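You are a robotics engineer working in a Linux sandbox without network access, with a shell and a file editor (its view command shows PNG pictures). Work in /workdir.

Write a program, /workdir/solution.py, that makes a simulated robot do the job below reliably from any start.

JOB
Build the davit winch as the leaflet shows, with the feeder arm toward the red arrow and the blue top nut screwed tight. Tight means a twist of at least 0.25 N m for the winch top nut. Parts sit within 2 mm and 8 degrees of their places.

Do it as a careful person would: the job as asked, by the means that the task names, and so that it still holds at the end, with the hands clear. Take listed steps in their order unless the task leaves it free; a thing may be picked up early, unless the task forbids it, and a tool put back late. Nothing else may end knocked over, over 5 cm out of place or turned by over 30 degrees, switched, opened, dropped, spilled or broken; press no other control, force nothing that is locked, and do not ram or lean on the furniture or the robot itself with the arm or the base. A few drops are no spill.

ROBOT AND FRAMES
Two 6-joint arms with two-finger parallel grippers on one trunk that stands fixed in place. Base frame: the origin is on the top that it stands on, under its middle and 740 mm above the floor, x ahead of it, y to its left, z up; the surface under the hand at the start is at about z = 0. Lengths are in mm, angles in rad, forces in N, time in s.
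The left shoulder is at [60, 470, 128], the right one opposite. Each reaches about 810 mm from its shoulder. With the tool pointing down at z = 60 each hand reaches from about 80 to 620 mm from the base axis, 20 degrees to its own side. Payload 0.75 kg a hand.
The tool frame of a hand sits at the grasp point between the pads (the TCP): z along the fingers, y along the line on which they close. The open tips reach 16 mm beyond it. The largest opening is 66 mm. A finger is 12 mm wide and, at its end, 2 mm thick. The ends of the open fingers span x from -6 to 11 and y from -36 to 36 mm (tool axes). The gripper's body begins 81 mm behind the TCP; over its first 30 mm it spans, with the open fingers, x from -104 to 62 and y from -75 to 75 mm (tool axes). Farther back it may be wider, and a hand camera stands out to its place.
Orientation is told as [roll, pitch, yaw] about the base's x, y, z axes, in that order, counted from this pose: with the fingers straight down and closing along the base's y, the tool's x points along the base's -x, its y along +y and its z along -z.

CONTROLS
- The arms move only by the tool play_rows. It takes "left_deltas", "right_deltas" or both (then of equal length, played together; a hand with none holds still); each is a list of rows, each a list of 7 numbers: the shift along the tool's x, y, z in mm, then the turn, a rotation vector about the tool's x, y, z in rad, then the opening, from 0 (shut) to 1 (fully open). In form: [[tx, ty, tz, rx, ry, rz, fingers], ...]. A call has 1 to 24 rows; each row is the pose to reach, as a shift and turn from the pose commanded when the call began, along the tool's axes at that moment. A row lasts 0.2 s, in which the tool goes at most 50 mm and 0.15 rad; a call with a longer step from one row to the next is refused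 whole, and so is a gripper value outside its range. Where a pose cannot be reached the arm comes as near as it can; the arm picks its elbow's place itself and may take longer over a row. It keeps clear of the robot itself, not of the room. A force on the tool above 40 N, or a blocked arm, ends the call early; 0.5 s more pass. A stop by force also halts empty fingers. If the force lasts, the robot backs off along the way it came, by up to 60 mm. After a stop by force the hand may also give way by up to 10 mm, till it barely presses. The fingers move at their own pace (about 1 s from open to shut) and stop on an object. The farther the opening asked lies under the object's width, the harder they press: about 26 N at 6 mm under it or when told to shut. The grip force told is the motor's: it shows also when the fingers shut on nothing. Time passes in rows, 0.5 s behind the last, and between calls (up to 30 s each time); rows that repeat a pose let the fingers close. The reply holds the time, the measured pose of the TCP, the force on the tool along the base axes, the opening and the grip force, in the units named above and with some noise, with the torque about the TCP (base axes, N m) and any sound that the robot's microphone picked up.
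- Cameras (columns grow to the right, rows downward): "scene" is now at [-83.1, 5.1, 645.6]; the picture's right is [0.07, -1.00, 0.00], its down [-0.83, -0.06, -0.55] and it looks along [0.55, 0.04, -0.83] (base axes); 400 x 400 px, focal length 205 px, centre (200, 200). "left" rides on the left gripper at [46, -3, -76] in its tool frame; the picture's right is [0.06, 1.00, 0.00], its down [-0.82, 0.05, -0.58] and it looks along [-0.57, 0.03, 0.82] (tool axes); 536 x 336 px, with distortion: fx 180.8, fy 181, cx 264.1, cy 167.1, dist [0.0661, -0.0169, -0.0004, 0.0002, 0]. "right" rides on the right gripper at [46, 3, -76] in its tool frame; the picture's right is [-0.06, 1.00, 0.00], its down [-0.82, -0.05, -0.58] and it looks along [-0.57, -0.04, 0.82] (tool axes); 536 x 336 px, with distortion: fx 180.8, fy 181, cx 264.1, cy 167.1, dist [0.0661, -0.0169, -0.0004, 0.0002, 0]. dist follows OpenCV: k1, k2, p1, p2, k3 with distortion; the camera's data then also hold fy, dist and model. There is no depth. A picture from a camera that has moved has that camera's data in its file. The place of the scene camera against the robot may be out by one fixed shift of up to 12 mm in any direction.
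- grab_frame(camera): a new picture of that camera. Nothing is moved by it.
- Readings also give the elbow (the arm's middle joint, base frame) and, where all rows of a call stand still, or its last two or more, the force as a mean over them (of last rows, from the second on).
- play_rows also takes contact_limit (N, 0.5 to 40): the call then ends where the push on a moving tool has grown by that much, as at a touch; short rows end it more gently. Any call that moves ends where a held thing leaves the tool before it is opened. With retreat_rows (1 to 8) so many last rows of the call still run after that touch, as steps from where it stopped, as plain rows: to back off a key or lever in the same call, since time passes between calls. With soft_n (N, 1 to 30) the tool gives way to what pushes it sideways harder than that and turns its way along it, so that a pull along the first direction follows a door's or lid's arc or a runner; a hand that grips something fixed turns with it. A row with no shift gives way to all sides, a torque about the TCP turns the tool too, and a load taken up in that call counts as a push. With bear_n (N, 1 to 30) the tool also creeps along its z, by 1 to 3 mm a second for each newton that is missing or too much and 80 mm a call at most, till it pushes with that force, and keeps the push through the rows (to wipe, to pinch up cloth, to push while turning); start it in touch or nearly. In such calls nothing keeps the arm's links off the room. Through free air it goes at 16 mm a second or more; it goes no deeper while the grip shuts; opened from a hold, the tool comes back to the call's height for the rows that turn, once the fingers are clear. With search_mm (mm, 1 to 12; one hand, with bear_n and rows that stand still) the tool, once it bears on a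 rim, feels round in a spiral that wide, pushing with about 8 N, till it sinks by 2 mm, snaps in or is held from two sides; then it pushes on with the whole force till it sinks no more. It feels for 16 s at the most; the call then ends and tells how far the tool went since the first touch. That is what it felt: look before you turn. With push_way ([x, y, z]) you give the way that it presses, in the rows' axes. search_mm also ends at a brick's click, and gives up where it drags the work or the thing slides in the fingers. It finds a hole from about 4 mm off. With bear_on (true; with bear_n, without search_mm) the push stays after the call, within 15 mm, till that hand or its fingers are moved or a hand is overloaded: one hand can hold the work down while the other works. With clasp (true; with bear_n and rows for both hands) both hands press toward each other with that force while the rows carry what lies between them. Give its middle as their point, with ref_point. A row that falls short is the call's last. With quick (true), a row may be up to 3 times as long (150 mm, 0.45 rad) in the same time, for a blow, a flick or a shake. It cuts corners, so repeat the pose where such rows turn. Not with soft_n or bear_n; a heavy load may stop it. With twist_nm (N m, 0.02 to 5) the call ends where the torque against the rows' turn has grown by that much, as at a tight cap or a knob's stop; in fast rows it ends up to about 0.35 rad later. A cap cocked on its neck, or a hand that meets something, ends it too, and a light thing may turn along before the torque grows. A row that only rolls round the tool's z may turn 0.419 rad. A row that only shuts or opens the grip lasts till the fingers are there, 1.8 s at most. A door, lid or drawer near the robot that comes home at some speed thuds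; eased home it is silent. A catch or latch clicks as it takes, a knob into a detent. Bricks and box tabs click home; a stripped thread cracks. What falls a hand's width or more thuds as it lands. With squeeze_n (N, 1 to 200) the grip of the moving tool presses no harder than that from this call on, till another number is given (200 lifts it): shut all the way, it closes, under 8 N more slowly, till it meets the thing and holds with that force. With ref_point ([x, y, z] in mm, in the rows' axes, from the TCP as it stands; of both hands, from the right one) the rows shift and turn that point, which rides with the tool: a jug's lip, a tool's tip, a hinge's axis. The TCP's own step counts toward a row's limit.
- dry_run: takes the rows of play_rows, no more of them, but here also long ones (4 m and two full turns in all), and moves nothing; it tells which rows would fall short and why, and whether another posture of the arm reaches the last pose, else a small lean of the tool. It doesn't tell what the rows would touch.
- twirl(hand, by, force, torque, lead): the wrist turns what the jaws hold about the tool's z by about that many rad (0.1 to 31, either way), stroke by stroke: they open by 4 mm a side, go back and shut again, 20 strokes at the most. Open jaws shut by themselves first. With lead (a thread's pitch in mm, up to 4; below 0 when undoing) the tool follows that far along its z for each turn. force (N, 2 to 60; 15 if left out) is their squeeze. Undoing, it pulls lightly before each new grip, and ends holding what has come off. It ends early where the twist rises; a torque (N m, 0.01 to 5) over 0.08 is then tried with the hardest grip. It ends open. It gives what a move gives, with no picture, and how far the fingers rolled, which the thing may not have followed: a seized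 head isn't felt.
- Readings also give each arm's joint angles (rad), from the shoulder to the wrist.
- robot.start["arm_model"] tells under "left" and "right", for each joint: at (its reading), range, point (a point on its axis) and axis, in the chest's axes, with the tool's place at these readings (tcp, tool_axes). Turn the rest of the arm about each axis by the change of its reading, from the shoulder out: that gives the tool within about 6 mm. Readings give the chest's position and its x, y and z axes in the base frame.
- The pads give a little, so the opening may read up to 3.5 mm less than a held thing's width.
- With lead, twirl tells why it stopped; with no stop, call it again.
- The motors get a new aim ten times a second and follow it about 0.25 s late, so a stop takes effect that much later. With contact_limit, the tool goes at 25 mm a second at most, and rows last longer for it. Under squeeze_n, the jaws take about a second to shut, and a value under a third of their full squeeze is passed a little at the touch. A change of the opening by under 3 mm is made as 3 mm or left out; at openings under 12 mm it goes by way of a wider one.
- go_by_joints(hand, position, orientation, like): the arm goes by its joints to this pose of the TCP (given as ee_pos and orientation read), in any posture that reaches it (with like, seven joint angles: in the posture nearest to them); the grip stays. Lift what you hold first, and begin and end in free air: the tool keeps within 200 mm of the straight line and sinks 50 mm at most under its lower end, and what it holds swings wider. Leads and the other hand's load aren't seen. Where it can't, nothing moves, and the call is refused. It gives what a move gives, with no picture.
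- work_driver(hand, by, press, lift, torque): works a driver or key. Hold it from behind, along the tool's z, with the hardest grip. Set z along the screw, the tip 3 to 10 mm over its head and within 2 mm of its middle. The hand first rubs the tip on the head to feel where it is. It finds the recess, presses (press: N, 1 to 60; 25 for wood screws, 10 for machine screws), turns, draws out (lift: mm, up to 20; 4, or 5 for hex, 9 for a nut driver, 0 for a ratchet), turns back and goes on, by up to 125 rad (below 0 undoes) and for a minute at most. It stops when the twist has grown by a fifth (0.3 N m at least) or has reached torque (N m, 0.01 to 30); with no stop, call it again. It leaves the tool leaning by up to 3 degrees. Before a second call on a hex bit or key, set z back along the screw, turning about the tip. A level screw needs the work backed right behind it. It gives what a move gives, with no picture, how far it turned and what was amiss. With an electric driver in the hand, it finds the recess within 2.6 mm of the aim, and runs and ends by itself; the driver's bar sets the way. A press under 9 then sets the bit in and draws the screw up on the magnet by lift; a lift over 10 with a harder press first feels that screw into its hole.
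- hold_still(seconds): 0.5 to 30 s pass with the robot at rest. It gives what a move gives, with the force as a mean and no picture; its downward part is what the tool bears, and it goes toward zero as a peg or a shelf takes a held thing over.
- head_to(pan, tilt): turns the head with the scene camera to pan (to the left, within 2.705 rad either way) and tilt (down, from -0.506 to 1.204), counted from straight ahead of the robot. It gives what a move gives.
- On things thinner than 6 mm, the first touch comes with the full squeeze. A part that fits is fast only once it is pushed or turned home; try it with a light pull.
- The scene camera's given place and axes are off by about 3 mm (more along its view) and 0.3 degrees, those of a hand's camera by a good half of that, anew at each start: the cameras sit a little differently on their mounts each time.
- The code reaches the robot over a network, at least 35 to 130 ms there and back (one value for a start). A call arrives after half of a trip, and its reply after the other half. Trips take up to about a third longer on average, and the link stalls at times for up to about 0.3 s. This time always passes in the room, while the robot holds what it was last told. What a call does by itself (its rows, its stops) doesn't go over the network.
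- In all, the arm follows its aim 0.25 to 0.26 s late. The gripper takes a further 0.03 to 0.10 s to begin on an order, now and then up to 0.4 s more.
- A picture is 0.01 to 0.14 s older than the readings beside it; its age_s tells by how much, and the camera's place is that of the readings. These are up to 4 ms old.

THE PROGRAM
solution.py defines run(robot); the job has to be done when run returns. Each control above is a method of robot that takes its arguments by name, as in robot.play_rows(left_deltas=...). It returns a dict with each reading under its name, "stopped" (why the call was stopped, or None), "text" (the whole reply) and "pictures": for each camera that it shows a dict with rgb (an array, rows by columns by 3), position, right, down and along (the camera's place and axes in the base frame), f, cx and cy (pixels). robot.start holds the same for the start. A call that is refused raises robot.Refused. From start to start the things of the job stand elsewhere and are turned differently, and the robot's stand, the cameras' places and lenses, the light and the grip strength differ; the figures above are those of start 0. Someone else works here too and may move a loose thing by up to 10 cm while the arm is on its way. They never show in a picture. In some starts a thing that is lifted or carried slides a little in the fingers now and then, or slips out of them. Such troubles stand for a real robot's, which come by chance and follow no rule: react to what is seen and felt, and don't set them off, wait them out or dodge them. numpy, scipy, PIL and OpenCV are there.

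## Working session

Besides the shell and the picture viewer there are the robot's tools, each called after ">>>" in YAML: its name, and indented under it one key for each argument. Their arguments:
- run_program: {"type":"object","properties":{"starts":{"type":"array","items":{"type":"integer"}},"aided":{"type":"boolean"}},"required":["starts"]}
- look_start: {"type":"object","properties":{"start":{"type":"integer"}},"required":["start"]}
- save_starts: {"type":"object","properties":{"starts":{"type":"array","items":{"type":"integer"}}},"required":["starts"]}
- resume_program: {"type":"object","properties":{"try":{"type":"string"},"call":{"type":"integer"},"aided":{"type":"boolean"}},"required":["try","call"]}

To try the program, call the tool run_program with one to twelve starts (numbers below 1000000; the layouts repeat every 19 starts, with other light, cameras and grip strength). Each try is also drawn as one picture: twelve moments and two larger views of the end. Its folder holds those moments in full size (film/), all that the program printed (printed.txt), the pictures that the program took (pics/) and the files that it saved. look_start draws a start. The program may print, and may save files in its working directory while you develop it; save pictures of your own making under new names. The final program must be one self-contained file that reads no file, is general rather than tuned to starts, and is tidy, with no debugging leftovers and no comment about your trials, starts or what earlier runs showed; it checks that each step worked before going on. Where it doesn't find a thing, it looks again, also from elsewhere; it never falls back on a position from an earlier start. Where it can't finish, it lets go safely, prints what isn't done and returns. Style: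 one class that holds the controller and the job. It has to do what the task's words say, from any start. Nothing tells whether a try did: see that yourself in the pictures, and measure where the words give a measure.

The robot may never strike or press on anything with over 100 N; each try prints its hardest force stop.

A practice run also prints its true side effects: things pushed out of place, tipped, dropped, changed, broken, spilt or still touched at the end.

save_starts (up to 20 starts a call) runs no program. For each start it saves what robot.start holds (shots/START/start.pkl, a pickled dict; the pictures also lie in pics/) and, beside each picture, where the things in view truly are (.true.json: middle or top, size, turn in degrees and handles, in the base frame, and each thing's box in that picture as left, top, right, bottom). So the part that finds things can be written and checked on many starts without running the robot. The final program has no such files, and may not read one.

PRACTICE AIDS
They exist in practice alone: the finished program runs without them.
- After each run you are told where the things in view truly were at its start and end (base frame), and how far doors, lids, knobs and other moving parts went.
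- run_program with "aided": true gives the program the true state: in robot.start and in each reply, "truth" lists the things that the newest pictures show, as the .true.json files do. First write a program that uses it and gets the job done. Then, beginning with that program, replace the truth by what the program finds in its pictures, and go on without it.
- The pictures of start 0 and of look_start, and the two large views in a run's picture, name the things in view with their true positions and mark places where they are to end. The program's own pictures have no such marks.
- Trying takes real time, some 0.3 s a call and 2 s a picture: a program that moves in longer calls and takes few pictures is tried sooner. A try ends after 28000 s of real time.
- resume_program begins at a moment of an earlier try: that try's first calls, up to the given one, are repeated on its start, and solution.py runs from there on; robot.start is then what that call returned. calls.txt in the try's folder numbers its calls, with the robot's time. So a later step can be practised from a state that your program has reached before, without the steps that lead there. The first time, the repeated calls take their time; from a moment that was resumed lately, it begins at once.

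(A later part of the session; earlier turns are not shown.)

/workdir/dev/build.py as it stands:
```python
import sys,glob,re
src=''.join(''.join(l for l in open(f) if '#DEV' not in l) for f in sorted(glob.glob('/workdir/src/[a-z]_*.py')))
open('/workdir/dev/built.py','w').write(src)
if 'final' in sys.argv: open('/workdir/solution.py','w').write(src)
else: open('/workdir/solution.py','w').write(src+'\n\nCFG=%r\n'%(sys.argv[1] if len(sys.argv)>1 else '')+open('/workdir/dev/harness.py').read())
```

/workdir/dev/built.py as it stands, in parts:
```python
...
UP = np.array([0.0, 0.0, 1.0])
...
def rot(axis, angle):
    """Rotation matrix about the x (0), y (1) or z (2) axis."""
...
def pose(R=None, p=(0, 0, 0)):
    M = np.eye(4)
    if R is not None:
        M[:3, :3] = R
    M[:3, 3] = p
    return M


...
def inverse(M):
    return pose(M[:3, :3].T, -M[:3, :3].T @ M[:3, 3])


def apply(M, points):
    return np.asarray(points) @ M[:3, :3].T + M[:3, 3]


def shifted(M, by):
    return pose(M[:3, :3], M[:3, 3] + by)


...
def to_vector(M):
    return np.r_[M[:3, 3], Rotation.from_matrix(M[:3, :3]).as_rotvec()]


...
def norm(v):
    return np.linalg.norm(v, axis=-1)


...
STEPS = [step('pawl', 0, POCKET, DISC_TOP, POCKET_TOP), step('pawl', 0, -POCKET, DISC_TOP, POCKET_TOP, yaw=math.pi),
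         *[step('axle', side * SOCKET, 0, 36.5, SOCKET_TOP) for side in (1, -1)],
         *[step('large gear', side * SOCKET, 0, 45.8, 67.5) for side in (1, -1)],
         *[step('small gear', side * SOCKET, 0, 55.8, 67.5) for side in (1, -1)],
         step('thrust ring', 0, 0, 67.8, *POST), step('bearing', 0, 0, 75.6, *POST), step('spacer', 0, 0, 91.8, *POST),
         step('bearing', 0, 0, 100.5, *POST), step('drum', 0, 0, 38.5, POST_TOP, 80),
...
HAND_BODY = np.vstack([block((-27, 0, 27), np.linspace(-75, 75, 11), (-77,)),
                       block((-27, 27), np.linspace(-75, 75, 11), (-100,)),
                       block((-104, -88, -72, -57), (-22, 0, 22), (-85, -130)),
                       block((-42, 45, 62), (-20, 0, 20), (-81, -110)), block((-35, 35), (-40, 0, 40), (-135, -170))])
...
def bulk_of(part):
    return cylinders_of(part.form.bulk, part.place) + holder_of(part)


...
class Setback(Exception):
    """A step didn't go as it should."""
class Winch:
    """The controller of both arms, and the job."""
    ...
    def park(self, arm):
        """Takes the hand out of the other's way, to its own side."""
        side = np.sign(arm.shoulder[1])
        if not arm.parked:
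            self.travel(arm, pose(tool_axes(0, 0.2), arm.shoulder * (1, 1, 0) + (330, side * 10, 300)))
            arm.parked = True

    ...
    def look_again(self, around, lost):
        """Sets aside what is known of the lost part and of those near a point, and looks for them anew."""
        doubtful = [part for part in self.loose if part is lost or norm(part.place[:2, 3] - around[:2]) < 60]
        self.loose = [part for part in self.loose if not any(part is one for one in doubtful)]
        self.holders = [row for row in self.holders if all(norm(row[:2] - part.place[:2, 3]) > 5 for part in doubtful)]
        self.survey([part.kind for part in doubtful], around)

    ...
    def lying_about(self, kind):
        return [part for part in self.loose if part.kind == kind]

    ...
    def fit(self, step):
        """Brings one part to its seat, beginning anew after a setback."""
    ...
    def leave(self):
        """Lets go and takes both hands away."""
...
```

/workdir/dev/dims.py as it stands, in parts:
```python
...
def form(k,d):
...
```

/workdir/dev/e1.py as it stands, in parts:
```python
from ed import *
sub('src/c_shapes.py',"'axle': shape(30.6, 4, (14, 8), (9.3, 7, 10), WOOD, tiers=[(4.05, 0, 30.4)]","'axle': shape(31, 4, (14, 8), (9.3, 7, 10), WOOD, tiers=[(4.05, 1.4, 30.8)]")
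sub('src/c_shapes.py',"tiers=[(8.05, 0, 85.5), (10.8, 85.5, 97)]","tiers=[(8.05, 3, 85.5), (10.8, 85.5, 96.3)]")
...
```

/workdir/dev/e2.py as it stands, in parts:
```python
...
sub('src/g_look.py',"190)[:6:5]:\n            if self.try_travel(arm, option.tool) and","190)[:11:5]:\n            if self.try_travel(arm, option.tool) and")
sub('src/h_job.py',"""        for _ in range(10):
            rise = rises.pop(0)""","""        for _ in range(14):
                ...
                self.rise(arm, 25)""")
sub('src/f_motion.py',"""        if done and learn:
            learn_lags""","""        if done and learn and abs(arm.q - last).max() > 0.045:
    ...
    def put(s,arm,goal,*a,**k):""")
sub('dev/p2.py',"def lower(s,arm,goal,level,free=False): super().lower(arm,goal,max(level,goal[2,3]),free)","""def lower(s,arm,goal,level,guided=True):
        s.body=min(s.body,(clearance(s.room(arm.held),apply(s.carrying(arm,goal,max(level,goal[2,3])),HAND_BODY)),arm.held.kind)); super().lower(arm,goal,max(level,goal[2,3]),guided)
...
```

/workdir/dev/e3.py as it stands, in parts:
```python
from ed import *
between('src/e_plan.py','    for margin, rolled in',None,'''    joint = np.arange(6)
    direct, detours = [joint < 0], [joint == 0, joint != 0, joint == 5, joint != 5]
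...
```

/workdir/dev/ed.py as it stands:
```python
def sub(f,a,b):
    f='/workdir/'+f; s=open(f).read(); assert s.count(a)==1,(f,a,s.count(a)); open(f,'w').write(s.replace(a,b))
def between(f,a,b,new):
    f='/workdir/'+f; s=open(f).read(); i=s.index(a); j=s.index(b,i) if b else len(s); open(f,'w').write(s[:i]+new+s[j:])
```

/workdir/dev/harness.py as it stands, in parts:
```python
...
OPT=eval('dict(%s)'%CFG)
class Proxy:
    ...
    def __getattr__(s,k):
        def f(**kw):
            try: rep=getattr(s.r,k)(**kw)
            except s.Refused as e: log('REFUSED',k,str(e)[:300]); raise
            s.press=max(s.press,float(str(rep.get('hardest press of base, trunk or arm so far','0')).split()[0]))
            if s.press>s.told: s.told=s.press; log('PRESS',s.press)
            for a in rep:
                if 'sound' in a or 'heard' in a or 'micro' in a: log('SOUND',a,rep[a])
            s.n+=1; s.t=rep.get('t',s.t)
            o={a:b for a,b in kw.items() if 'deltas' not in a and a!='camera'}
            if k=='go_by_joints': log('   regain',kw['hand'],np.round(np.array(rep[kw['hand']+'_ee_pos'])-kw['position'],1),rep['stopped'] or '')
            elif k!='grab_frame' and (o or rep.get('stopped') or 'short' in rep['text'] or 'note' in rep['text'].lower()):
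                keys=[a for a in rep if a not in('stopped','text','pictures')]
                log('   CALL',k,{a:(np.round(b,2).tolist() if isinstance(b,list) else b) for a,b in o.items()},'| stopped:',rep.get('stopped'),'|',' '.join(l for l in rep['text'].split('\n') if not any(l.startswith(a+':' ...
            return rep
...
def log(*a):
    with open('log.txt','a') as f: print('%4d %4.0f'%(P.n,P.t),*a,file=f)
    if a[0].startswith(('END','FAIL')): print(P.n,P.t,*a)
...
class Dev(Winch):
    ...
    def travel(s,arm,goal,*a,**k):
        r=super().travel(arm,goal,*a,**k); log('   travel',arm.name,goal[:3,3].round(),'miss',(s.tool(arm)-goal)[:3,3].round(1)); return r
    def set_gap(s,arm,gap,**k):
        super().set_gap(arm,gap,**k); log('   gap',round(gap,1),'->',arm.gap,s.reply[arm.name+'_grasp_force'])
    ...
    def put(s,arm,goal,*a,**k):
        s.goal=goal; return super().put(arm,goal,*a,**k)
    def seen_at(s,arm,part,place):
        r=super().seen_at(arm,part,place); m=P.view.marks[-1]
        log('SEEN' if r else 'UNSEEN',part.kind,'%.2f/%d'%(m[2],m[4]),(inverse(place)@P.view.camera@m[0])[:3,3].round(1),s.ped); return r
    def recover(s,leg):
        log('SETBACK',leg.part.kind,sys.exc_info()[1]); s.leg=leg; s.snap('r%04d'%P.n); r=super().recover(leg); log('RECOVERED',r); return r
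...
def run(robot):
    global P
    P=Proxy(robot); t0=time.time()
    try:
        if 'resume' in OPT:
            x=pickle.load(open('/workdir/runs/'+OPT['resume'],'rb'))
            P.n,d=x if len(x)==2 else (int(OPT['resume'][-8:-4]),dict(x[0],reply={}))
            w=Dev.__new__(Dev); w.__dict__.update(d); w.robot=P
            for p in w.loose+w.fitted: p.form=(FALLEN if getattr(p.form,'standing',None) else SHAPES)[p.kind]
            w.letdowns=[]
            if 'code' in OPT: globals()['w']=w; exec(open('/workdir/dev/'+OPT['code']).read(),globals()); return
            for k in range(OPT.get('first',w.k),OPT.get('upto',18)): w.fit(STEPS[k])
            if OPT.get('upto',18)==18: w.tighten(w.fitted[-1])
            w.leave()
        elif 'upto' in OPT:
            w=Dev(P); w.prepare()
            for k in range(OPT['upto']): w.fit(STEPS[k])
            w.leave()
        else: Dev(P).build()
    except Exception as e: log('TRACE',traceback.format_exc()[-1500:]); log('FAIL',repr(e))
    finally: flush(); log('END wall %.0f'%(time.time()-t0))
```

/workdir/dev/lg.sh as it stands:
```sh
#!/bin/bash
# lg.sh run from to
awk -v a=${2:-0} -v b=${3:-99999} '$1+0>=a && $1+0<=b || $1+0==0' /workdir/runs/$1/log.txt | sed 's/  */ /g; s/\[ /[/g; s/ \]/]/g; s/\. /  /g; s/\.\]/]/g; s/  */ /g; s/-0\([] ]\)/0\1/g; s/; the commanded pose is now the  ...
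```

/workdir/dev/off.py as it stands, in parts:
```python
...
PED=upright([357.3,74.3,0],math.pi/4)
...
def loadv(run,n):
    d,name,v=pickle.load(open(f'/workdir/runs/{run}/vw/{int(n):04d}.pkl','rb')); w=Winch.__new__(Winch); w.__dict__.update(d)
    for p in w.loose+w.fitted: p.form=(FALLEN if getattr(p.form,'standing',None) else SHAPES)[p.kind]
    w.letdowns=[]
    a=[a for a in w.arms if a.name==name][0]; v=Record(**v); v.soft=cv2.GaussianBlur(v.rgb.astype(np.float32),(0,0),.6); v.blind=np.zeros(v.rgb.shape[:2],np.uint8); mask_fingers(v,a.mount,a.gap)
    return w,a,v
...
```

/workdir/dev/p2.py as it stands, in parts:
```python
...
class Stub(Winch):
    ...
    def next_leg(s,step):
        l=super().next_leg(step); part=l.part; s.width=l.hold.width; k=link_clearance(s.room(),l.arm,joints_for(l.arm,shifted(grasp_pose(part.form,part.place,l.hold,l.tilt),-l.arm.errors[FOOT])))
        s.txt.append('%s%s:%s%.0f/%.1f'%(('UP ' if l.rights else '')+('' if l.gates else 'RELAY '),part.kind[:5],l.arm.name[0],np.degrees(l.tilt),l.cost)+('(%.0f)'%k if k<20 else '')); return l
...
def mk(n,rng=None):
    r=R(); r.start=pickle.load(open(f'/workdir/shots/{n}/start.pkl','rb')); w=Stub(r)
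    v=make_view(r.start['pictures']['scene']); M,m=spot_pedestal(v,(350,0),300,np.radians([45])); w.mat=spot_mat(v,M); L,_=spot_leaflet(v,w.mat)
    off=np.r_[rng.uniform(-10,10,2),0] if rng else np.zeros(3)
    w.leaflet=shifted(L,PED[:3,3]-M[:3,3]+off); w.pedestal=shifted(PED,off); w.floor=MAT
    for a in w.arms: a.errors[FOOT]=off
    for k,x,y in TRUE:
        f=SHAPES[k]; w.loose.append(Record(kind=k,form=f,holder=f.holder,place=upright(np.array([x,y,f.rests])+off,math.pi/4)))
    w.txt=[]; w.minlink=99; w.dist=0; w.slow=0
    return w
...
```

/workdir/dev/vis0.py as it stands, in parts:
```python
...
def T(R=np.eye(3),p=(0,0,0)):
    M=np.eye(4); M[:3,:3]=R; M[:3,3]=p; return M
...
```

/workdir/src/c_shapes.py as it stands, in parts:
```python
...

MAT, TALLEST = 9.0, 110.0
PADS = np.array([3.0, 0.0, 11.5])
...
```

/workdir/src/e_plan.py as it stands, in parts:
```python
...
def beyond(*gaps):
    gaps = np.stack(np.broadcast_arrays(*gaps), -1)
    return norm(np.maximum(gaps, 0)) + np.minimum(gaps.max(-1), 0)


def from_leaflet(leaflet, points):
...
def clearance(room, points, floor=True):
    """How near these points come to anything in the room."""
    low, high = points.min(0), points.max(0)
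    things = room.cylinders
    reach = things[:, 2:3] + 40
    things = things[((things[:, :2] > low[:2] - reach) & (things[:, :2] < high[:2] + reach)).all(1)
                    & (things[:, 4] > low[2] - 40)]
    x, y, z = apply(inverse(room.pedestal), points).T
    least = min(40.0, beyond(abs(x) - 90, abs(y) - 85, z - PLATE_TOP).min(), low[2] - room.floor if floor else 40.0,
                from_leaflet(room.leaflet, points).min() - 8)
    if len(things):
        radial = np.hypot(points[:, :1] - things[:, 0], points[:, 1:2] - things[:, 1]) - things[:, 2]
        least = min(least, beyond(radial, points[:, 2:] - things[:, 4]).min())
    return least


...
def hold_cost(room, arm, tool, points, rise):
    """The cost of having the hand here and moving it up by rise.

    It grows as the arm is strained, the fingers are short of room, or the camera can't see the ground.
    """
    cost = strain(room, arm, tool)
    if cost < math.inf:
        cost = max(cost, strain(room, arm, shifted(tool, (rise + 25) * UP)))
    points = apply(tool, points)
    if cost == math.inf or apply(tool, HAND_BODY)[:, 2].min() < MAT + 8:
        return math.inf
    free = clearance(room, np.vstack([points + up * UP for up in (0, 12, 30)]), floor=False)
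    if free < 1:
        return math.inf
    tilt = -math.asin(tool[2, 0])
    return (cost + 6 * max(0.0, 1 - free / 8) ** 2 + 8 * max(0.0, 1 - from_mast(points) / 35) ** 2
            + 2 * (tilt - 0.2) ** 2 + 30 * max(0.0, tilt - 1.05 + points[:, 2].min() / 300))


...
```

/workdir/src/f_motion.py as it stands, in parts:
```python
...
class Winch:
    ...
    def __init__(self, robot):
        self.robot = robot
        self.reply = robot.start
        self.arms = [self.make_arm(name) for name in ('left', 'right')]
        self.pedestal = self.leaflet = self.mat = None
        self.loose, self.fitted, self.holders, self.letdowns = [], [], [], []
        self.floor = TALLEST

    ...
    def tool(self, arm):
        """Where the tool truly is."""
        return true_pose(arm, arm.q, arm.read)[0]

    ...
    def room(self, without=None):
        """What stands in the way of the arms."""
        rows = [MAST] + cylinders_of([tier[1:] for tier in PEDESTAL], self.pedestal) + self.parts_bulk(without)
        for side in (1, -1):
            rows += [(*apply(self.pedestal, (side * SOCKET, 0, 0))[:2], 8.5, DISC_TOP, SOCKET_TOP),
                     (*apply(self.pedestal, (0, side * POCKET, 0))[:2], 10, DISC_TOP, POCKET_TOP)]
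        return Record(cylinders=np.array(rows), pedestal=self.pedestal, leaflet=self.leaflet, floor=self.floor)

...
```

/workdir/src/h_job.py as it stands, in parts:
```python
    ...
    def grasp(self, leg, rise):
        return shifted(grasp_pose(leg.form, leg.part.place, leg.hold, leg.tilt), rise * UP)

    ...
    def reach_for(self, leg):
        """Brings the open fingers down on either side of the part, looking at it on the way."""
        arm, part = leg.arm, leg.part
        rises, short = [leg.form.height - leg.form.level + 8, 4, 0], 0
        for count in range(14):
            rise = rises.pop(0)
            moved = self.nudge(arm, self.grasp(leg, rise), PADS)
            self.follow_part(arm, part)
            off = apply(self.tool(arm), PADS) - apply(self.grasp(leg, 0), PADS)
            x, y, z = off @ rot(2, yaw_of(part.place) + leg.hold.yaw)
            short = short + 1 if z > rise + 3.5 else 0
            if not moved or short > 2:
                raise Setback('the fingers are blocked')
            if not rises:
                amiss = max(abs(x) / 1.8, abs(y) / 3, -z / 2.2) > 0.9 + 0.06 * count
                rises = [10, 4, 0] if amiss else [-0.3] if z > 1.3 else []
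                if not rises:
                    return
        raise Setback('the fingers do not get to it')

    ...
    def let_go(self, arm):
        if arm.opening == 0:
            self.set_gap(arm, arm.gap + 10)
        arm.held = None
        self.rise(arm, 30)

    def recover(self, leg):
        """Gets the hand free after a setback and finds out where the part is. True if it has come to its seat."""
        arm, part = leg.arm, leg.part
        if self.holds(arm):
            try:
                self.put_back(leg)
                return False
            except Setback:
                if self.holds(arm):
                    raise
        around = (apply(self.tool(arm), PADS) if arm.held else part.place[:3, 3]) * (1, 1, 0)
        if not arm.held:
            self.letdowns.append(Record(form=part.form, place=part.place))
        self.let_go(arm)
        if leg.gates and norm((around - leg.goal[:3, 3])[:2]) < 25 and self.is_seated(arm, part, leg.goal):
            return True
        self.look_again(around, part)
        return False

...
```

View /tmp/m1.png

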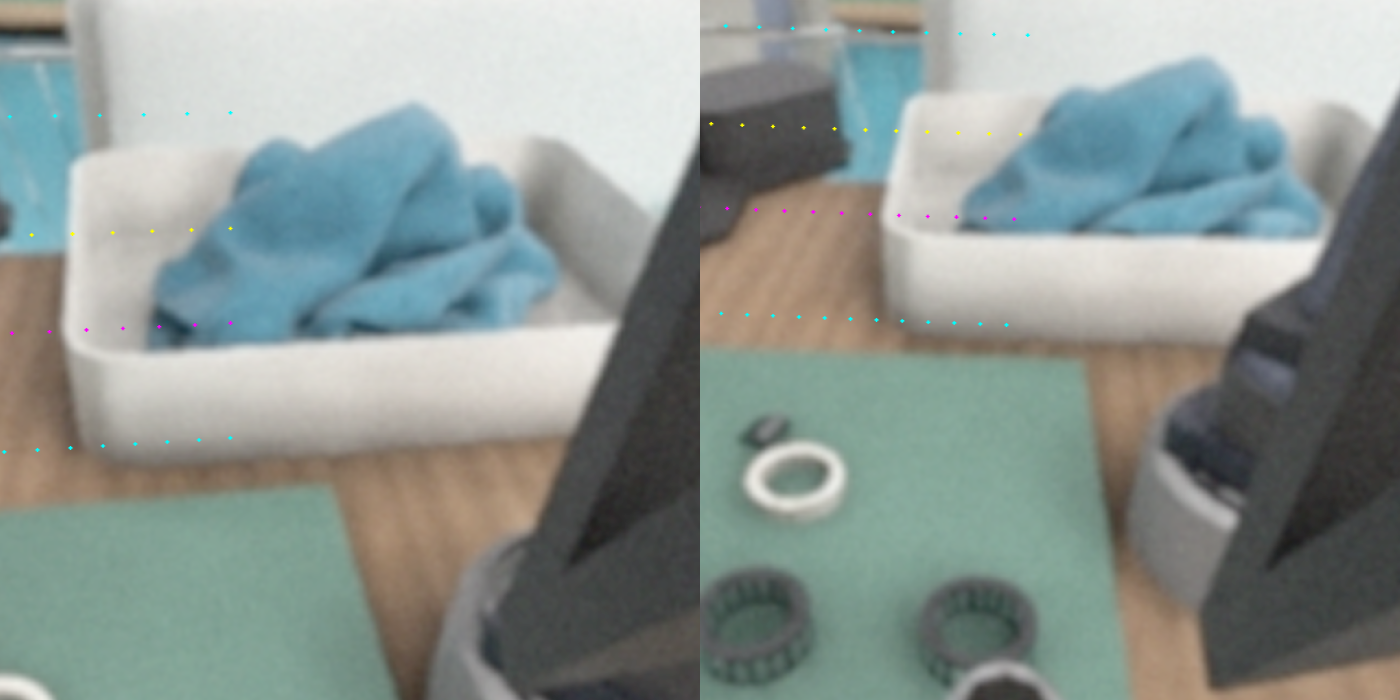

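```bash
cd /workdir/dev; python3 p2.py 0 1 2 3 4 5 > /tmp/p2_before.txt; python3 - <<'E'
from ed import *
sub('src/c_shapes.py',"MAT, TALLEST = 9.0, 110.0","MAT, TALLEST, BESIDE_MAT = 9.0, 110.0, 66.0")
sub('src/e_plan.py','''    """How near these points come to anything in the room."""''','''    """How near these points come to anything in the room; low things may stand anywhere beside the mat."""''')
sub('src/e_plan.py','''                from_leaflet(room.leaflet, points).min() - 8)
''','''                from_leaflet(room.leaflet, points).min() - 8)
    inside = (room.mat.half + 22 - abs(apply(inverse(room.mat.place), points)[:, :2])).min(1)
    least = min(least, beyond(inside, points[:, 2] - BESIDE_MAT).min())
''')
sub('src/e_plan.py','''    It grows as the arm is strained, the fingers are short of room, or the camera can't see the ground.
''','''    It grows as the arm is strained, the fingers are short of room, the camera can't see the ground, or much the
    same hold has failed before.
''')
sub('src/e_plan.py','''    tilt = -math.asin(tool[2, 0])
''','''    tilt = -math.asin(tool[2, 0])
    cost += 6 * sum(norm(to_vector(inverse(failed) @ tool) * (1, 1, 1, 70, 70, 70)) < 20 for failed in room.failed_holds)
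''')
sub('src/f_motion.py',"self.loose, self.fitted, self.holders, self.letdowns = [], [], [], []","self.loose, self.fitted, self.holders, self.letdowns, self.failed_holds = [], [], [], [], []")
sub('src/f_motion.py',"""        return Record(cylinders=np.array(rows), pedestal=self.pedestal, leaflet=self.leaflet, floor=self.floor)""",
"""        return Record(cylinders=np.array(rows), pedestal=self.pedestal, leaflet=self.leaflet, mat=self.mat,
                      floor=self.floor, failed_holds=self.failed_holds)""")
sub('src/h_job.py',"if not moved or short > 2:","if not moved or short > 2 or z > rise + 9:")
sub('src/h_job.py',"""            self.letdowns.append(Record(form=part.form, place=part.place))
        self.let_go(arm)""","""            self.letdowns.append(Record(form=part.form, place=part.place))
            self.failed_holds.append(self.grasp(leg, 0))
        self.let_go(arm)""")
sub('dev/harness.py',"w.letdowns=[]","w.letdowns=[]; w.failed_holds=[]")
sub('dev/off.py',"w.letdowns=[]","w.letdowns=[]; w.failed_holds=[]")
E
python3 build.py draw=0; python3 p2.py 0 1 2 3 4 5 > /tmp/p2_after.txt; cat /tmp/p2_before.txt; echo; cat /tmp/p2_after.txt
```

```text
Still running in the background as job /tmp/bash_jobs.1000/ae5ce1ae40fb (pid 8661).
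```

```bash
cat /tmp/bash_jobs.1000/ae5ce1ae40fb/stdout /tmp/bash_jobs.1000/ae5ce1ae40fb/stderr | sed 's/np.float64//'
```

```text
0 ((6.27302374814991), 'axle') [195. 258.] link 7 dist 86 slow 0.3 t 56 pawl:r36/5.0 RELAY pawl:r10/9.6 pawl:r36/4.6 axle:l20/0.9 axle:r20/0.9 large:l28/0.8 large:r28/0.7 small:l36/7.2(11) small:r20/3.8 thrus:l20/0.7 beari:l20/1.9 space:r28/4.3 beari:r28/3.2 drum:l10/0.0 black:l28/1.0 grey :l28/2.2(15) feede:l10/3.9 spind:l20/3.5 top n:l36/8.7(7) stroke left 4.4
1 ((7.1195244621409595), 'axle') [150. 258.] link 1 dist 91 slow 0.6 t 68 pawl:r36/5.0 RELAY pawl:r10/9.6 pawl:r36/4.6 axle:l28/1.2 axle:r20/0.9 large:l36/2.4(17) large:r28/0.7 RELAY small:r10/10.2 small:l36/5.2 small:r20/3.8 thrus:r28/1.2 beari:l20/1.9 space:r28/4.3 beari:r28/3.2 drum:l10/0.0 black:l28/1.5(19) grey :l36/4.9(12) feede:l20/4.1 spind:l20/3.5 RELAY top n:l44/16.5(1) top n:l28/0.4 stroke left 4.4
2 ((7.119524462141002), 'axle') [143. 242.] link 4 dist 91 slow 0.4 t 60 pawl:r36/5.0 RELAY pawl:r10/9.6 pawl:r36/4.6 axle:l28/1.2 axle:r20/0.9 large:l36/2.0(19) large:r28/0.7 RELAY small:r10/9.3 small:l28/4.3 small:r20/3.8 thrus:r28/1.2 beari:l20/1.9 space:r28/4.3 beari:r28/3.4 drum:l10/0.0 black:l28/1.2 grey :l36/4.1(15) feede:l20/4.1 spind:l20/3.5 RELAY top n:l44/14.6(4) top n:l20/0.1 stroke left 4.4
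3 ((7.1195244621409275), 'axle') [132. 238.] link -6 dist 91 slow 0.5 t 54 pawl:r36/5.0 RELAY pawl:r10/9.6 pawl:r36/4.6 axle:l28/2.2(16) axle:r20/0.9 large:l36/4.4(10) large:r28/0.7 RELAY small:r10/10.4 small:l36/5.4(19) small:r20/3.8 thrus:r28/1.2 beari:l20/2.1 space:r28/4.3 beari:r36/3.5 drum:l10/0.0 black:l36/2.0 grey :l36/7.4(6) feede:l20/4.1 spind:l20/3.5 RELAY top n:l44/22.4(-6) top n:l20/0.1 stroke left 4.4
4 ((7.119524462140906), 'axle') [203. 280.] link 13 dist 84 slow 0.5 t 61 pawl:r36/5.0 RELAY pawl:r10/9.6 pawl:r36/4.6 axle:l28/1.2 axle:r20/0.9 large:l36/1.5 large:r28/0.7 small:l44/7.8(14) small:r20/3.8 thrus:l28/1.1 beari:l20/1.9 space:l28/3.8 beari:l0/2.6 drum:l10/0.0 black:l28/1.0 grey :l36/2.8 feede:l10/3.9 spind:l20/3.5 RELAY top n:l44/10.7(13) top n:l28/0.3 stroke left 4.4
5 ((7.119524462140983), 'axle') [174. 279.] link 0 dist 92 slow 0.4 t 56 pawl:r36/5.0 RELAY pawl:r10/9.6 pawl:r36/4.6 axle:l28/1.3 axle:r20/0.9 large:l36/2.7(15) large:r28/0.7 RELAY small:r10/10.4 small:l36/5.3 small:r20/3.8 thrus:r28/1.2 beari:l20/1.9 space:r28/4.3 beari:l0/2.8 drum:l10/0.0 black:l28/1.8(17) grey :l36/5.2(11) feede:l20/4.1 spind:l20/3.5 RELAY top n:l44/16.7(0) top n:l28/0.4 stroke left 4.4

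0 ((6.27302374814991), 'axle') [195. 258.] link 7 dist 90 slow 0.4 t 58 RELAY pawl:r10/9.7 pawl:r36/4.5 RELAY pawl:r10/9.6 pawl:r36/4.6 axle:l20/0.9 axle:r20/0.9 large:l28/0.8 large:r28/0.7 small:l36/7.2(11) small:r20/3.8 thrus:l20/0.7 beari:l20/1.9 space:r28/4.3 beari:r28/3.2 drum:l10/0.0 black:l28/1.0 grey :l28/2.2(15) feede:l10/3.9 spind:l20/3.5 top n:l36/8.7(7) stroke left 4.4
1 ((7.1195244621409595), 'axle') [150. 258.] link 1 dist 91 slow 0.5 t 67 pawl:r36/5.0 RELAY pawl:r10/9.6 pawl:r36/4.6 axle:l28/1.2 axle:r20/0.9 large:l36/2.4(17) large:r28/0.7 RELAY small:r10/10.2 small:l36/5.2 small:r20/3.8 thrus:r28/1.2 beari:l20/1.9 space:r28/4.3 beari:r28/3.2 drum:l10/0.0 black:l28/1.5(19) grey :l36/4.9(12) feede:l20/4.1 spind:l20/3.5 RELAY top n:l44/16.5(1) top n:l28/0.4 stroke left 4.4
2 ((7.119524462141002), 'axle') [143. 242.] link 4 dist 95 slow 0.7 t 66 RELAY pawl:r10/9.6 pawl:r36/4.5 RELAY pawl:r10/9.6 pawl:r36/4.6 axle:l28/1.2 axle:r20/0.9 large:l36/2.0(19) large:r28/0.7 RELAY small:r10/9.3 small:l28/4.3 small:r20/3.8 thrus:r28/1.2 beari:l20/1.9 space:r28/4.3 beari:r28/3.4 drum:l10/0.0 black:l28/1.2 grey :l36/4.1(15) feede:l20/4.1 spind:l20/3.5 RELAY top n:l44/14.6(4) top n:l20/0.1 stroke left 4.4
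3 ((7.1195244621409275), 'axle') [132. 238.] link -6 dist 93 slow 0.8 t 80 RELAY pawl:r10/9.6 pawl:r36/4.6 RELAY pawl:r10/9.6 pawl:r36/4.6 axle:l28/2.2(16) axle:r20/0.9 large:l36/4.4(10) large:r28/0.7 RELAY small:r10/10.4 small:l36/5.4(19) small:r20/3.8 thrus:r28/1.2 beari:l20/2.1 space:r28/4.3 beari:r36/3.5 drum:l10/0.0 black:l36/2.0 grey :l36/7.4(6) feede:l20/4.1 spind:l20/3.5 RELAY top n:l44/22.4(-6) top n:l20/0.1 stroke left 4.4
4 ((7.119524462140906), 'axle') [203. 280.] link 13 dist 84 slow 0.4 t 57 pawl:r36/5.1 RELAY pawl:r10/9.6 pawl:r36/4.6 axle:l28/1.2 axle:r20/0.9 large:l36/1.5 large:r28/0.7 small:l44/7.8(14) small:r20/3.8 thrus:l28/1.1 beari:l20/1.9 space:l28/3.8 beari:l0/2.6 drum:l10/0.0 black:l28/1.0 grey :l36/2.8 feede:l10/3.9 spind:l20/3.5 RELAY top n:l44/10.7(13) top n:l28/0.3 stroke left 4.4
5 ((7.119524462140983), 'axle') [174. 279.] link 0 dist 92 slow 0.6 t 65 pawl:r36/5.0 RELAY pawl:r10/9.6 pawl:r36/4.6 axle:l28/1.3 axle:r20/0.9 large:l36/2.7(15) large:r28/0.7 RELAY small:r10/10.4 small:l36/5.3 small:r20/3.8 thrus:r28/1.2 beari:l20/1.9 space:r28/4.3 beari:l0/2.8 drum:l10/0.0 black:l28/1.8(17) grey :l36/5.2(11) feede:l20/4.1 spind:l20/3.5 RELAY top n:l44/16.7(0) top n:l28/0.4 stroke left 4.4
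```

```bash
cd /workdir/dev; python3 - <<'E'
from ed import *
sub('dev/p2.py',"w.pedestal=shifted(PED,off);","w.mat.place=shifted(w.mat.place,PED[:3,3]-M[:3,3]+off); w.pedestal=shifted(PED,off);")
sub('src/e_plan.py',"room.mat.half + 22","room.mat.half + 24")
E
python3 build.py draw=0; cat > p6.py <<'E'
from p2 import *
for n in (0,1,2,3,5,6,7,8,9,11,13,14,15,16):
    w=mk(n,np.random.default_rng(n))
    for a in w.arms: w.park(a)
    l=w.next_leg(STEPS[0]); print(n,w.mat.half.round(),(w.mat.place[:2,3]-w.pedestal[:2,3]).round(),w.txt,flush=True)
E
python3 p6.py
```

```text
0 [425. 164.] [ 23. -12.] ['RELAY pawl:r10/9.5']
1 [419. 163.] [ 17. -17.] ['RELAY pawl:r10/9.6']
2 [426. 164.] [ 22. -12.] ['RELAY pawl:r10/9.5']
3 [419. 161.] [ 18. -14.] ['RELAY pawl:r10/8.3']
5 [414. 161.] [ 17. -19.] ['RELAY pawl:r10/8.3']
6 [419. 163.] [ 19. -15.] ['RELAY pawl:r10/8.3']
7 [421. 167.] [ 21. -19.] ['pawl:r36/8.5']
8 [412. 160.] [ 18. -16.] ['RELAY pawl:r10/8.3']
9 [417. 161.] [ 17. -15.] ['RELAY pawl:r10/9.6']
11 [426. 163.] [ 22. -12.] ['RELAY pawl:r10/9.5']
13 [429. 166.] [ 26. -12.] ['RELAY pawl:r10/8.3']
14 [424. 161.] [ 20. -12.] ['RELAY pawl:r10/9.5']
15 [420. 164.] [ 17. -19.] ['pawl:r36/7.4']
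16 [410. 160.] [ 17. -17.] ['RELAY pawl:r10/8.3']
```

```bash
cd /workdir/dev; cat > z18.py <<'E'
from off import *
def show(w,T,tag):
    P=apply(T,HAND_BODY); L=apply(inverse(w.mat.place),P); out=abs(L[:,0])-w.mat.half[0]
    k=(out>0)&(P[:,2]<100)
    print(tag,T[:3,3].round(1),[(tuple(HAND_BODY[i].astype(int).tolist()),round(out[i]),round(P[i,2])) for i in np.flatnonzero(k)])
for n in (75,78,90):
    w,a,v=loadv('024_start38',n); show(w,w.tool(a),n)
for n in (38,):
    w,a,v=loadv('022_start38',n); show(w,w.tool(a),n); print(w.mat.half,w.mat.place[:2,3]-w.pedestal[:2,3])
E
python3 z18.py
```

```text
75 [ 108.6 -181.8   52.8] [((27, -75, -77), 30, 81), ((27, -60, -77), 24, 81), ((27, -45, -77), 19, 81), ((27, -30, -77), 13, 81), ((27, -15, -77), 8, 81), ((27, 0, -77), 2, 81), ((27, -75, -100), 46, 96), ((27, -60, -100), 41, 96), ((27, -45, -100), 35, 95), ((27, -30, -100), 30, 95), ((27, -15, -100), 24, 95), ((27, 0, -100), 19, 95), ((27, 15, -100), 13, 95), ((27, 30, -100), 8, 95), ((27, 45, -100), 3, 95), ((45, -20, -81), 23, 69), ((45, -20, -110), 44, 88), ((62, -20, -81), 33, 56), ((62, -20, -110), 54, 74), ((45, 0, -81), 16, 69), ((45, 0, -110), 37, 88), ((62, 0, -81), 26, 56), ((62, 0, -110), 47, 74), ((45, 20, -81), 9, 69), ((45, 20, -110), 29, 87), ((62, 20, -81), 19, 56), ((62, 20, -110), 40, 74)]
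78 [ 107.5 -179.2   53.7] [((27, -75, -77), 28, 82), ((27, -60, -77), 23, 82), ((27, -45, -77), 17, 82), ((27, -30, -77), 12, 81), ((27, -15, -77), 7, 81), ((27, 0, -77), 2, 81), ((27, -75, -100), 45, 96), ((27, -60, -100), 39, 96), ((27, -45, -100), 34, 96), ((27, -30, -100), 29, 96), ((27, -15, -100), 24, 96), ((27, 0, -100), 19, 95), ((27, 15, -100), 14, 95), ((27, 30, -100), 8, 95), ((27, 45, -100), 3, 95), ((45, -20, -81), 22, 70), ((45, -20, -110), 44, 88), ((62, -20, -81), 33, 56), ((62, -20, -110), 54, 75), ((45, 0, -81), 16, 69), ((45, 0, -110), 37, 88), ((62, 0, -81), 26, 56), ((62, 0, -110), 47, 74), ((45, 20, -81), 9, 69), ((45, 20, -110), 30, 87), ((62, 20, -81), 19, 56), ((62, 20, -110), 40, 74)]
90 [ 107.  -178.7   53.8] [((27, -75, -77), 29, 81), ((27, -60, -77), 23, 81), ((27, -45, -77), 18, 81), ((27, -30, -77), 12, 81), ((27, -15, -77), 7, 81), ((27, 0, -77), 1, 81), ((27, -75, -100), 46, 96), ((27, -60, -100), 40, 96), ((27, -45, -100), 35, 96), ((27, -30, -100), 29, 96), ((27, -15, -100), 24, 96), ((27, 0, -100), 18, 96), ((27, 15, -100), 12, 96), ((27, 30, -100), 7, 96), ((27, 45, -100), 1, 96), ((45, -20, -81), 22, 70), ((45, -20, -110), 43, 88), ((62, -20, -81), 32, 57), ((62, -20, -110), 53, 75), ((45, 0, -81), 15, 70), ((45, 0, -110), 36, 88), ((62, 0, -81), 25, 57), ((62, 0, -110), 46, 75), ((45, 20, -81), 7, 70), ((45, 20, -110), 28, 88), ((62, 20, -81), 17, 56), ((62, 20, -110), 38, 75)]
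38 [ 159.3 -217.1   35.2] [((27, -75, -77), 2, 83), ((45, -20, -81), 6, 75), ((45, -20, -110), 23, 99), ((62, -20, -81), 20, 65), ((62, -20, -110), 36, 89), ((45, 0, -81), 2, 75), ((45, 0, -110), 18, 98), ((62, 0, -81), 15, 65), ((62, 0, -110), 31, 89), ((45, 20, -110), 14, 98), ((62, 20, -81), 11, 65), ((62, 20, -110), 27, 88)]
[418.61 164.05] [ 16. -20.]
```

```bash
cd /workdir/dev; python3 - <<'E'
from ed import *
sub('src/c_shapes.py',"110.0, 66.0","110.0, 60.0")
sub('src/e_plan.py',"room.mat.half + 24","room.mat.half + 26")
E
cat > c1.py <<'E'
arm=w.arms[1]; part=min(w.lying_about('pawl'),key=lambda p:norm(p.place[:2,3]-(166,-212)))
w.let_go(arm); w.look_again(part.place[:3,3]*(1,1,0),part)
w.loose=[p for p in w.loose]
keep=[p for p in w.lying_about('pawl') if not p.form.standing]
la=w.lying_about
w.lying_about=lambda kind:[p for p in la(kind) if not any(p is k for k in keep)]
Dev.snap=lambda s,name:None
Dev.look=Winch.look if 0 else Dev.look
OPT['keep']=0
w.fit(STEPS[0]); w.leave()
E
python3 build.py "draw=0,resume='021_start38/st/r0034.pkl',code='c1.py'"; python3 p6.py; timeout 100 python3 p5.py pawl 1 1
```

```text
0 [425. 164.] [ 23. -12.] ['pawl:r36/5.7']
1 [419. 163.] [ 17. -17.] ['pawl:r36/5.6']
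2 [426. 164.] [ 22. -12.] ['pawl:r36/5.5']
3 [419. 161.] [ 18. -14.] ['pawl:r36/5.8']
5 [414. 161.] [ 17. -19.] ['pawl:r36/5.8']
6 [419. 163.] [ 19. -15.] ['pawl:r36/5.8']
7 [421. 167.] [ 21. -19.] ['pawl:r36/5.3']
8 [412. 160.] [ 18. -16.] ['pawl:r36/5.8']
9 [417. 161.] [ 17. -15.] ['pawl:r36/5.8']
11 [426. 163.] [ 22. -12.] ['pawl:r36/5.6']
13 [429. 166.] [ 26. -12.] ['pawl:r36/5.4']
14 [424. 161.] [ 20. -12.] ['pawl:r36/5.6']
15 [420. 164.] [ 17. -19.] ['pawl:r36/5.1']
16 [410. 160.] [ 17. -17.] ['pawl:r36/5.8']
(array([ 113., -180.]), np.float64(22.0), 20) (np.float64(6.485334085133886), 'pawl') link 95 t 2 UP RELAY pawl:r50/7.0 pawl:r36/8.6
```

```bash
cd /workdir/dev; python3 - <<'E'
from ed import *
sub('dev/harness.py',"""        def f(**kw):
""","""        def f(**kw):
            if s.n>OPT.get('calls',1600): raise RuntimeError('call budget')
""")
E
cat > c1.py <<'E'
arm=w.arms[1]; part=min(w.lying_about('pawl'),key=lambda p:norm(p.place[:2,3]-(166,-212)))
w.let_go(arm); w.look_again(part.place[:3,3]*(1,1,0),part)
for p in w.lying_about('pawl'):
    if not p.form.standing: w.loose=[q for q in w.loose if q is not p]; w.holders+=bulk_of(p)
w.fit(STEPS[0]); w.leave()
E
python3 build.py "draw=0,resume='021_start38/st/r0034.pkl',code='c1.py',calls=150"
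```

```text
(no output)
```

>>> resume_program:
  try: "021_start38"
  call: 34

```text
start 38: the program ran to its end; ended at 203 s after 83 calls; force stops 0; side effects: none; picture: runs/025_start38/film.png
truly, at the start (base frame, mm): gear axle middle [339.0, -120.0, 25.0], turned 45.0 degrees; large winch gear middle [297.0, -163.0, 14.0], turned 45.0 degrees; small winch gear middle [251.0, -209.0, 14.0], turned 45.0 degrees; gear axle middle [297.0, -78.0, 25.0], turned 45.0 degrees; large winch gear middle [255.0, -120.0, 14.0], turned 45.0 degrees; thrust ring middle [233.0, -28.0, 13.0], turned 45.0 degrees; roller bearing middle [177.0, -85.0, 17.0], turned 45.0 degrees; bearing spacer middle [124.0, -138.0, 14.0], turned 45.0 degrees; roller bearing middle [124.0, -32.0, 17.0], turned 45.0 degrees; winch drum middle [453.0, 240.0, 49.0], turned 45.0 degrees; black tailing jaw middle [544.0, 106.0, 16.0], turned 45.0 degrees; grey tailing jaw middle [619.0, 180.0, 16.0], turned 45.0 degrees; line feeder arm middle [590.0, 300.0, 30.0], turned 45.0 degrees; winch spindle middle [182.0, 30.0, 58.0], turned 45.0 degrees; winch top nut middle [679.0, 240.0, 16.0], turned 45.0 degrees; winch leaflet middle [197.0, 266.0, 133.0], turned 43.0 degrees
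truly, at the end (base frame, mm): large winch gear middle [297.0, -163.0, 14.0], turned 45.0 degrees; large winch gear middle [255.0, -120.0, 14.0], turned 45.0 degrees; winch pawl middle [332.0, 100.0, 47.0], turned 43.0 degrees; thrust ring middle [233.0, -28.0, 13.0], turned 45.0 degrees; roller bearing middle [177.0, -85.0, 17.0], turned 45.0 degrees; bearing spacer middle [124.0, -138.0, 14.0], turned 45.0 degrees; roller bearing middle [124.0, -32.0, 17.0], turned 45.0 degrees; winch drum middle [453.0, 240.0, 49.0], turned 45.0 degrees; black tailing jaw middle [544.0, 106.0, 16.0], turned 45.0 degrees; grey tailing jaw middle [619.0, 180.0, 16.0], turned 45.0 degrees; line feeder arm middle [590.0, 300.0, 30.0], turned 45.0 degrees; winch spindle middle [182.0, 30.0, 58.0], turned 45.0 degrees; winch top nut middle [679.0, 240.0, 16.0], turned 45.0 degrees; winch leaflet middle [197.0, 266.0, 133.0], turned 43.0 degrees
117 203.3 END wall 587
```

```bash
cd /workdir; W=190 dev/lg.sh 025_start38 | head -130
```

```text
 35 83 straight z 81.8 miss [-0.8 -0.2 -0.2] [0 0.2 -0.1] F [0.2, 0.6, -6.8]
 38 89 travel right [111 -223 164] miss [-0.5 -0.2 -1.1]
 39 89 right ped none 0.00
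 39 89 found pawl [208.4 -254.2] 45.9 1.70
 39 89 found FALLEN pawl [113.2 -180.2] -164.2 1.53
 39 89 found small gear [208 -168.7] 12.6 1.39
 39 89 SNAP 00
 39 89 PLAN pawl FALLEN rights=False right cost 8.4 link 160 tilt 10.0 yaw 105.8 105.8 from [113 -180] to [137 -215 9] 3.1s
 40 98 travel right [113 -179 73] miss [-0.3 -0.4 -0.9]
 41 98 part 0.88/68 odd 0.3 at [114.1 -179.7] 23.3 moved [0.8 0.6] arm [0 -0.2 -0.1] | ped none 0.00
 41 98 RETRY plan
 41 98 PLAN pawl FALLEN rights=False right cost 9.3 link 160 tilt 10.0 yaw 113.3 113.3 from [114 -180] to [137 -215 9] 3.2s
 42 103 travel right [114 -179 73] miss [-0.5 -0.3 -0.5]
 43 103 part 0.86/50 odd 0.5 at [114.2 -179.2] 23.5 moved [0.1 0.5] arm [0 -0.1 0.1] | ped none 0.00
 44 105 straight z 40.5 miss [-0.3 -0.3 -0.1] [-0.1 -0.2 0] F [0.7, 1.3, 4.2]
 44 105 nudge z 28.7 miss [-0.3 -0.3 -0.1] [-0.1 -0.2 0]
 45 105 part 0.91/53 odd 0.5 at [114.2 -179.1] 23.0 moved [0 0.1] arm [0 -0.2 -0.1] | ped none 0.00
 46 107 nudge z 18.1 miss [0.4 -0.8 -0.2] [0.1 -0.2 -0.1]
 47 107 part 0.86/50 odd 0.8 at [114.1 -179] 23.1 moved [-0.1 0.1] arm [0.1 -0.1 0.1] | ped none 0.00
 48 108 nudge z 14.1 miss [0.7 -0.4 0.9] [0.1 0.2 -0.4]
 49 108 part 0.84/49 odd 0.7 at [114.1 -178.9] 23.1 moved [0 0.1] arm [0 0.1 0.3] | ped none 0.00
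 50 110 gap 0 -> 17.8 32.8
 51 112 straight z 42.2 miss [-0.5 0 0.3] [-0.1 0 0.4] F [0.4, 0.5, -7.9]
 52 112 watch ['0.89/24', '0.81/22', '0.85/22'] dgrip [0 0 0] [0 0 0] off [-3.9 42 15.5] [-0.1 -0.1 -0.2] | ped none 0.00
 53 113 travel right [137 -215 52] miss [-0.5 0.7 -0.2]
 54 113 watch ['1.00/27', '0.96/26'] dgrip [0 0 0] [0 0 0] off [0.4 0.8 24.8] [-0.2 -0.1 -0.2] | ped none 0.00
 56 115 watch ['0.56/15', '0.85/23'] dgrip [-0.4 0.1 0] [0 0 0] off [0.5 -1.1 5.7] [0 0 -0.3] | ped none 0.00
 56 115 lower 15.0 -> 14.7 [0.5 -1.1] [0 0 -0.3] F [0 2 5]
 58 117 watch ['0.89/24'] dgrip [0 0 0] [0 0 0] off [0.2 -1.5 0.5] [-0.1 0 -0.4] | ped none 0.00
 58 117 lower 7.0 -> 9.5 [0.2 -1.5] [-0.1 0 -0.4] F [-2 -8 19]
 60 119 gap 31.8 -> 31.8 0.1
 61 120 straight z 52.6 miss [1.4 -1.2 0.8] [0 -0.4 -0.6] F [0.0, -0.6, -7.1]
 61 120 PLAN pawl FALLEN rights=True right cost 3.4 link 221 tilt 50.0 yaw -156.7 100.0 from [137 -215] to [173 -144 9] 1.9s
 62 127 travel right [143 -213 72] miss [0.6 -0.5 0.1]
 63 127 part 0.59/47 odd 0.5 at [135 -217.4] 25.9 moved [-1.7 -2.1] arm [-0.1 0.2 0.1] | ped none 0.00
 64 129 straight z 40.2 miss [0.8 -1.3 -0.3] [-0.2 0.1 -0.2] F [0.0, 0.7, 4.0]
 64 129 nudge z 30.5 miss [0.8 -1.3 -0.3] [-0.2 0.1 -0.2]
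 65 129 part 0.82/65 odd 2.2 at [135.7 -217.3] 23.5 moved [0.7 0.1] arm [0.1 0 -0.9] | ped none 0.00
 66 131 nudge z 19.8 miss [0.3 -1.2 -0.6] [-0.1 -0.1 0]
 67 131 part 0.97/73 odd 1.8 at [136.3 -217.4] 22.5 moved [0.6 -0.1] arm [0 -0.2 -0.6] | ped none 0.00
 68 132 nudge z 15.8 miss [-0.5 -0.8 0.2] [-0.5 0.1 0.3]
 69 132 part 0.91/68 odd 1.2 at [136.5 -217.4] 22.1 moved [0.2 0] arm [-0.1 -0.3 -0.2] | ped none 0.00
 70 134 gap 0 -> 16.0 33.3
 71 136 straight z 40.5 miss [1 1 0.6] [0.1 -0.1 -0.2] F [-0.8, -0.4, -6.3]
 72 136 watch ['0.98/43', '1.00/44', '1.00/43'] dgrip [0 0 0] [0 0 0] off [64.9 -47 15.7] [0.2 0 102.3] | ped none 0.00
 73 141 travel right [159 -143 49] miss [0 -0.4 -0.4]
 74 141 watch ['0.75/33', '0.77/34'] dgrip [0 0 0] [0 0 0] off [0.3 1.3 25.4] [-0.1 -0.1 0.2] | ped none 0.00
 76 143 watch ['0.75/33', '0.73/32'] dgrip [0 0 0] [0 0 0] off [1.1 -0.8 4.6] [-0.3 -0.2 0.2] | ped none 0.00
 76 143 lower 15.0 -> 13.6 [1.1 -0.8] [-0.3 -0.2 0.2] F [0 2 5]
 78 145 watch ['0.73/32'] dgrip [0 0 0] [0 0 0] off [1.7 -0.1 -0.2] [0.2 -0.3 -0.2] | ped none 0.00
 78 145 lower 7.0 -> 8.8 [1.7 -0.1] [0.2 -0.3 -0.2] F [-2 -7 13]
 80 147 gap 30.0 -> 30.0 0.1
 81 148 straight z 48.2 miss [-1 0.8 -0.9] [0.1 0.3 0] F [0.7, -1.0, -6.3]
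 81 148 PLAN pawl left cost 4.6 link 29 tilt 36.0 yaw -93.5 32.0 from [173 -144] to [327 98 36] 0.3s
 83 156 travel right [390 -480 300] miss [-0.8 0.6 1.4]
 84 161 travel left [172 -136 85] miss [-0.3 -0.8 1.4]
 85 161 part 0.86/60 odd 1.1 at [173 -144.1] -76.8 moved [0.3 0.1] arm [-0.2 0.2 0.4] | ped none 0.00
 86 163 straight z 53.4 miss [0.9 -0.1 0.4] [0.1 -0.1 -0.2] F [1.2, -1.4, 4.6]
 86 163 nudge z 42.4 miss [0.9 -0.1 0.4] [0.1 -0.1 -0.2]
 87 163 part 0.87/61 odd 0.8 at [173 -144.5] -78.6 moved [0 -0.4] arm [0.2 0 0.3] | ped none 0.00
 88 165 nudge z 28.9 miss [-0.4 0.5 -1.3] [0.3 -0.6 0.6]
 89 165 part 1.00/70 odd 1.8 at [173 -144.7] -80.5 moved [-0.1 -0.2] arm [0.1 0.1 -0.7] | ped none 0.00
 90 167 nudge z 24.9 miss [0.5 -0.2 1.2] [-0.5 -0.2 0]
 91 167 part 0.91/64 odd 0.6 at [173 -145] -80.3 moved [0.1 -0.2] arm [0 0 -0.1] | ped none 0.00
 92 168 nudge z 24.6 miss [2.1 -0.9 -0.7] [-0.8 0.3 0.7]
 93 168 part 0.94/66 odd 0.7 at [173.1 -145] -80.1 moved [0.1 0] arm [0 -0.2 -0.1] | ped none 0.00
 94 170 gap 0 -> 8.4 33.0
 95 172 straight z 49.6 miss [0.3 1.1 -2.5] [0.4 0 0] F [0.3, -0.5, -6.6]
 96 172 watch ['0.49/18', '0.94/34', '1.00/35'] dgrip [-0.2 0.6 -0.3] [-0.1 0.4 0.1] off [-278.6 -60.9 -14.6] [1.1 0.2 -125] | ped none 0.00
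 98 179 travel left [322 93 94] miss [0.2 1.3 -1.2]
 99 179 watch ['0.81/30', '0.81/30'] dgrip [0 0 0] [0 0 0] off [0.1 0.8 30.7] [0.1 0.3 0.2] | ped 0.78/121 odd 1.9 d [-1 -1.3 -0.4]
 101 181 watch ['0.70/26', '0.81/30'] dgrip [0 0 0] [0 0 0] off [0.3 1.3 16.4] [0.1 0.3 0.4] | ped 0.77/105 odd 1.3 d [-0.2 0.2 -0.5]
 101 181 lower 53.2 -> 52.4 [0.3 1.3] [0.1 0.3 0.4] F [0 -2 4]
 103 182 watch ['0.59/22', '0.86/32'] dgrip [0.3 0 0.4] [0 -0.5 0] off [0.8 1.5 11.7] [0.3 -0.6 0.3] | ped 0.77/101 odd 1.2 d [0.1 -0.2 0]
 103 182 lower 48.7 -> 47.7 [0.8 1.5] [0.3 -0.6 0.3] F [-1 2 3]
 105 184 watch ['1.00/37', '0.89/33'] dgrip [0 0 0] [0 0 0] off [-0.3 0.1 8.9] [-0.1 -0.2 -0.1] | ped 0.80/98 odd 0.8 d [-0.2 0 -0.1]
 105 184 lower 45.2 -> 44.9 [-0.3 0.1] [-0.1 -0.2 -0.1] F [1 -1 3]
 107 186 watch ['0.81/22'] dgrip [0 0 0] [0 0 0] off [-0.4 -0.5 6.5] [-0.3 -0.5 -0.3] | ped 0.75/88 odd 1.4 d [-0.1 -0.2 -0.3]
 107 186 lower 38.2 -> 42.5 [-0.4 -0.5] [-0.3 -0.5 -0.3] F [-3 5 8]
 108 193  {'bear_n': 5,  'search_mm': 3} |  3 (left hand): it sank and bears again, or is held from two sides | 
 109 194 regain left [0 0 0] 
 110 194 watch ['0.82/14'] dgrip [0 0 0] [0 0 0] off [2 -0.2 -0.6] [-0.5 -1.2 -0.2] | ped 0.75/84 odd 0.7 d [-0.1 -0.1 -0.2]
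 110 194 FELT [1.1 1.8 -7.1] level 35.4 F [-0.7, 0.8, 6.3]
 112 195 watch ['0.88/15'] dgrip [0 0 0] [0 0 0] off [2 -0.3 -0.6] [-0.4 -1.2 -0.3] | ped 0.80/90 odd 0.5 d [0 0 -0.1]
 112 195 lower 34.0 -> 35.4 [2 -0.3] [-0.4 -1.2 -0.3] F [-2 3 9]
 114 197 gap 15.9 -> 16.4 0.0
 115 199 straight z 86.0 miss [-1.1 0.3 -1.2] [0.2 0.5 0.1] F [0.6, -0.5, -6.8]
 116 199 SEEN pawl 0.81/39 [-0.1 0.2 0.2] ped 0.79/110 odd 0.6 d [0.1 0.1 0.2]
 117 203 travel left [390 480 300] miss [0.5 0.5 0.3]
 117 203 END wall 587
```

```bash
cd /workdir/dev; python3 - <<'E'
from ed import *
sub('dev/harness.py',"""        s.goal=goal; return super().put(arm,goal,*a,**k)""","""        s.goal=goal
        if getattr(s,'drop',None) and s.drop[0]==arm.held.kind:
            _,x,y,z,tip=s.drop; s.drop=None; R=(s.tool(arm)@arm.grip)[:3,:3]
            s.travel(arm,pose(R@rot(1,tip),(x,y,z))@inverse(arm.grip)); s.set_gap(arm,arm.gap+25); s.set_gap(arm,0); raise Setback('test drop')
        return super().put(arm,goal,*a,**k)""")
E
cat > c2.py <<'E'
arm=w.arms[1]; part=min(w.lying_about('pawl'),key=lambda p:norm(p.place[:2,3]-(166,-212)))
w.let_go(arm); w.look_again(part.place[:3,3]*(1,1,0),part)
p=w.lying_about('axle')[0]; w.loose=[q for q in w.loose if q is not p]; w.holders+=bulk_of(p)
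w.drop=('axle',390,-50,50,0.2)
try: w.fit(STEPS[2])
except Setback as e: log('GAVE UP',e)
w.drop=('spindle',400,-70,25,0.2)
w.fit(STEPS[16]); w.leave()
E
python3 build.py "draw=0,resume='021_start38/st/r0034.pkl',code='c2.py',calls=280"
```

```text
(no output)
```

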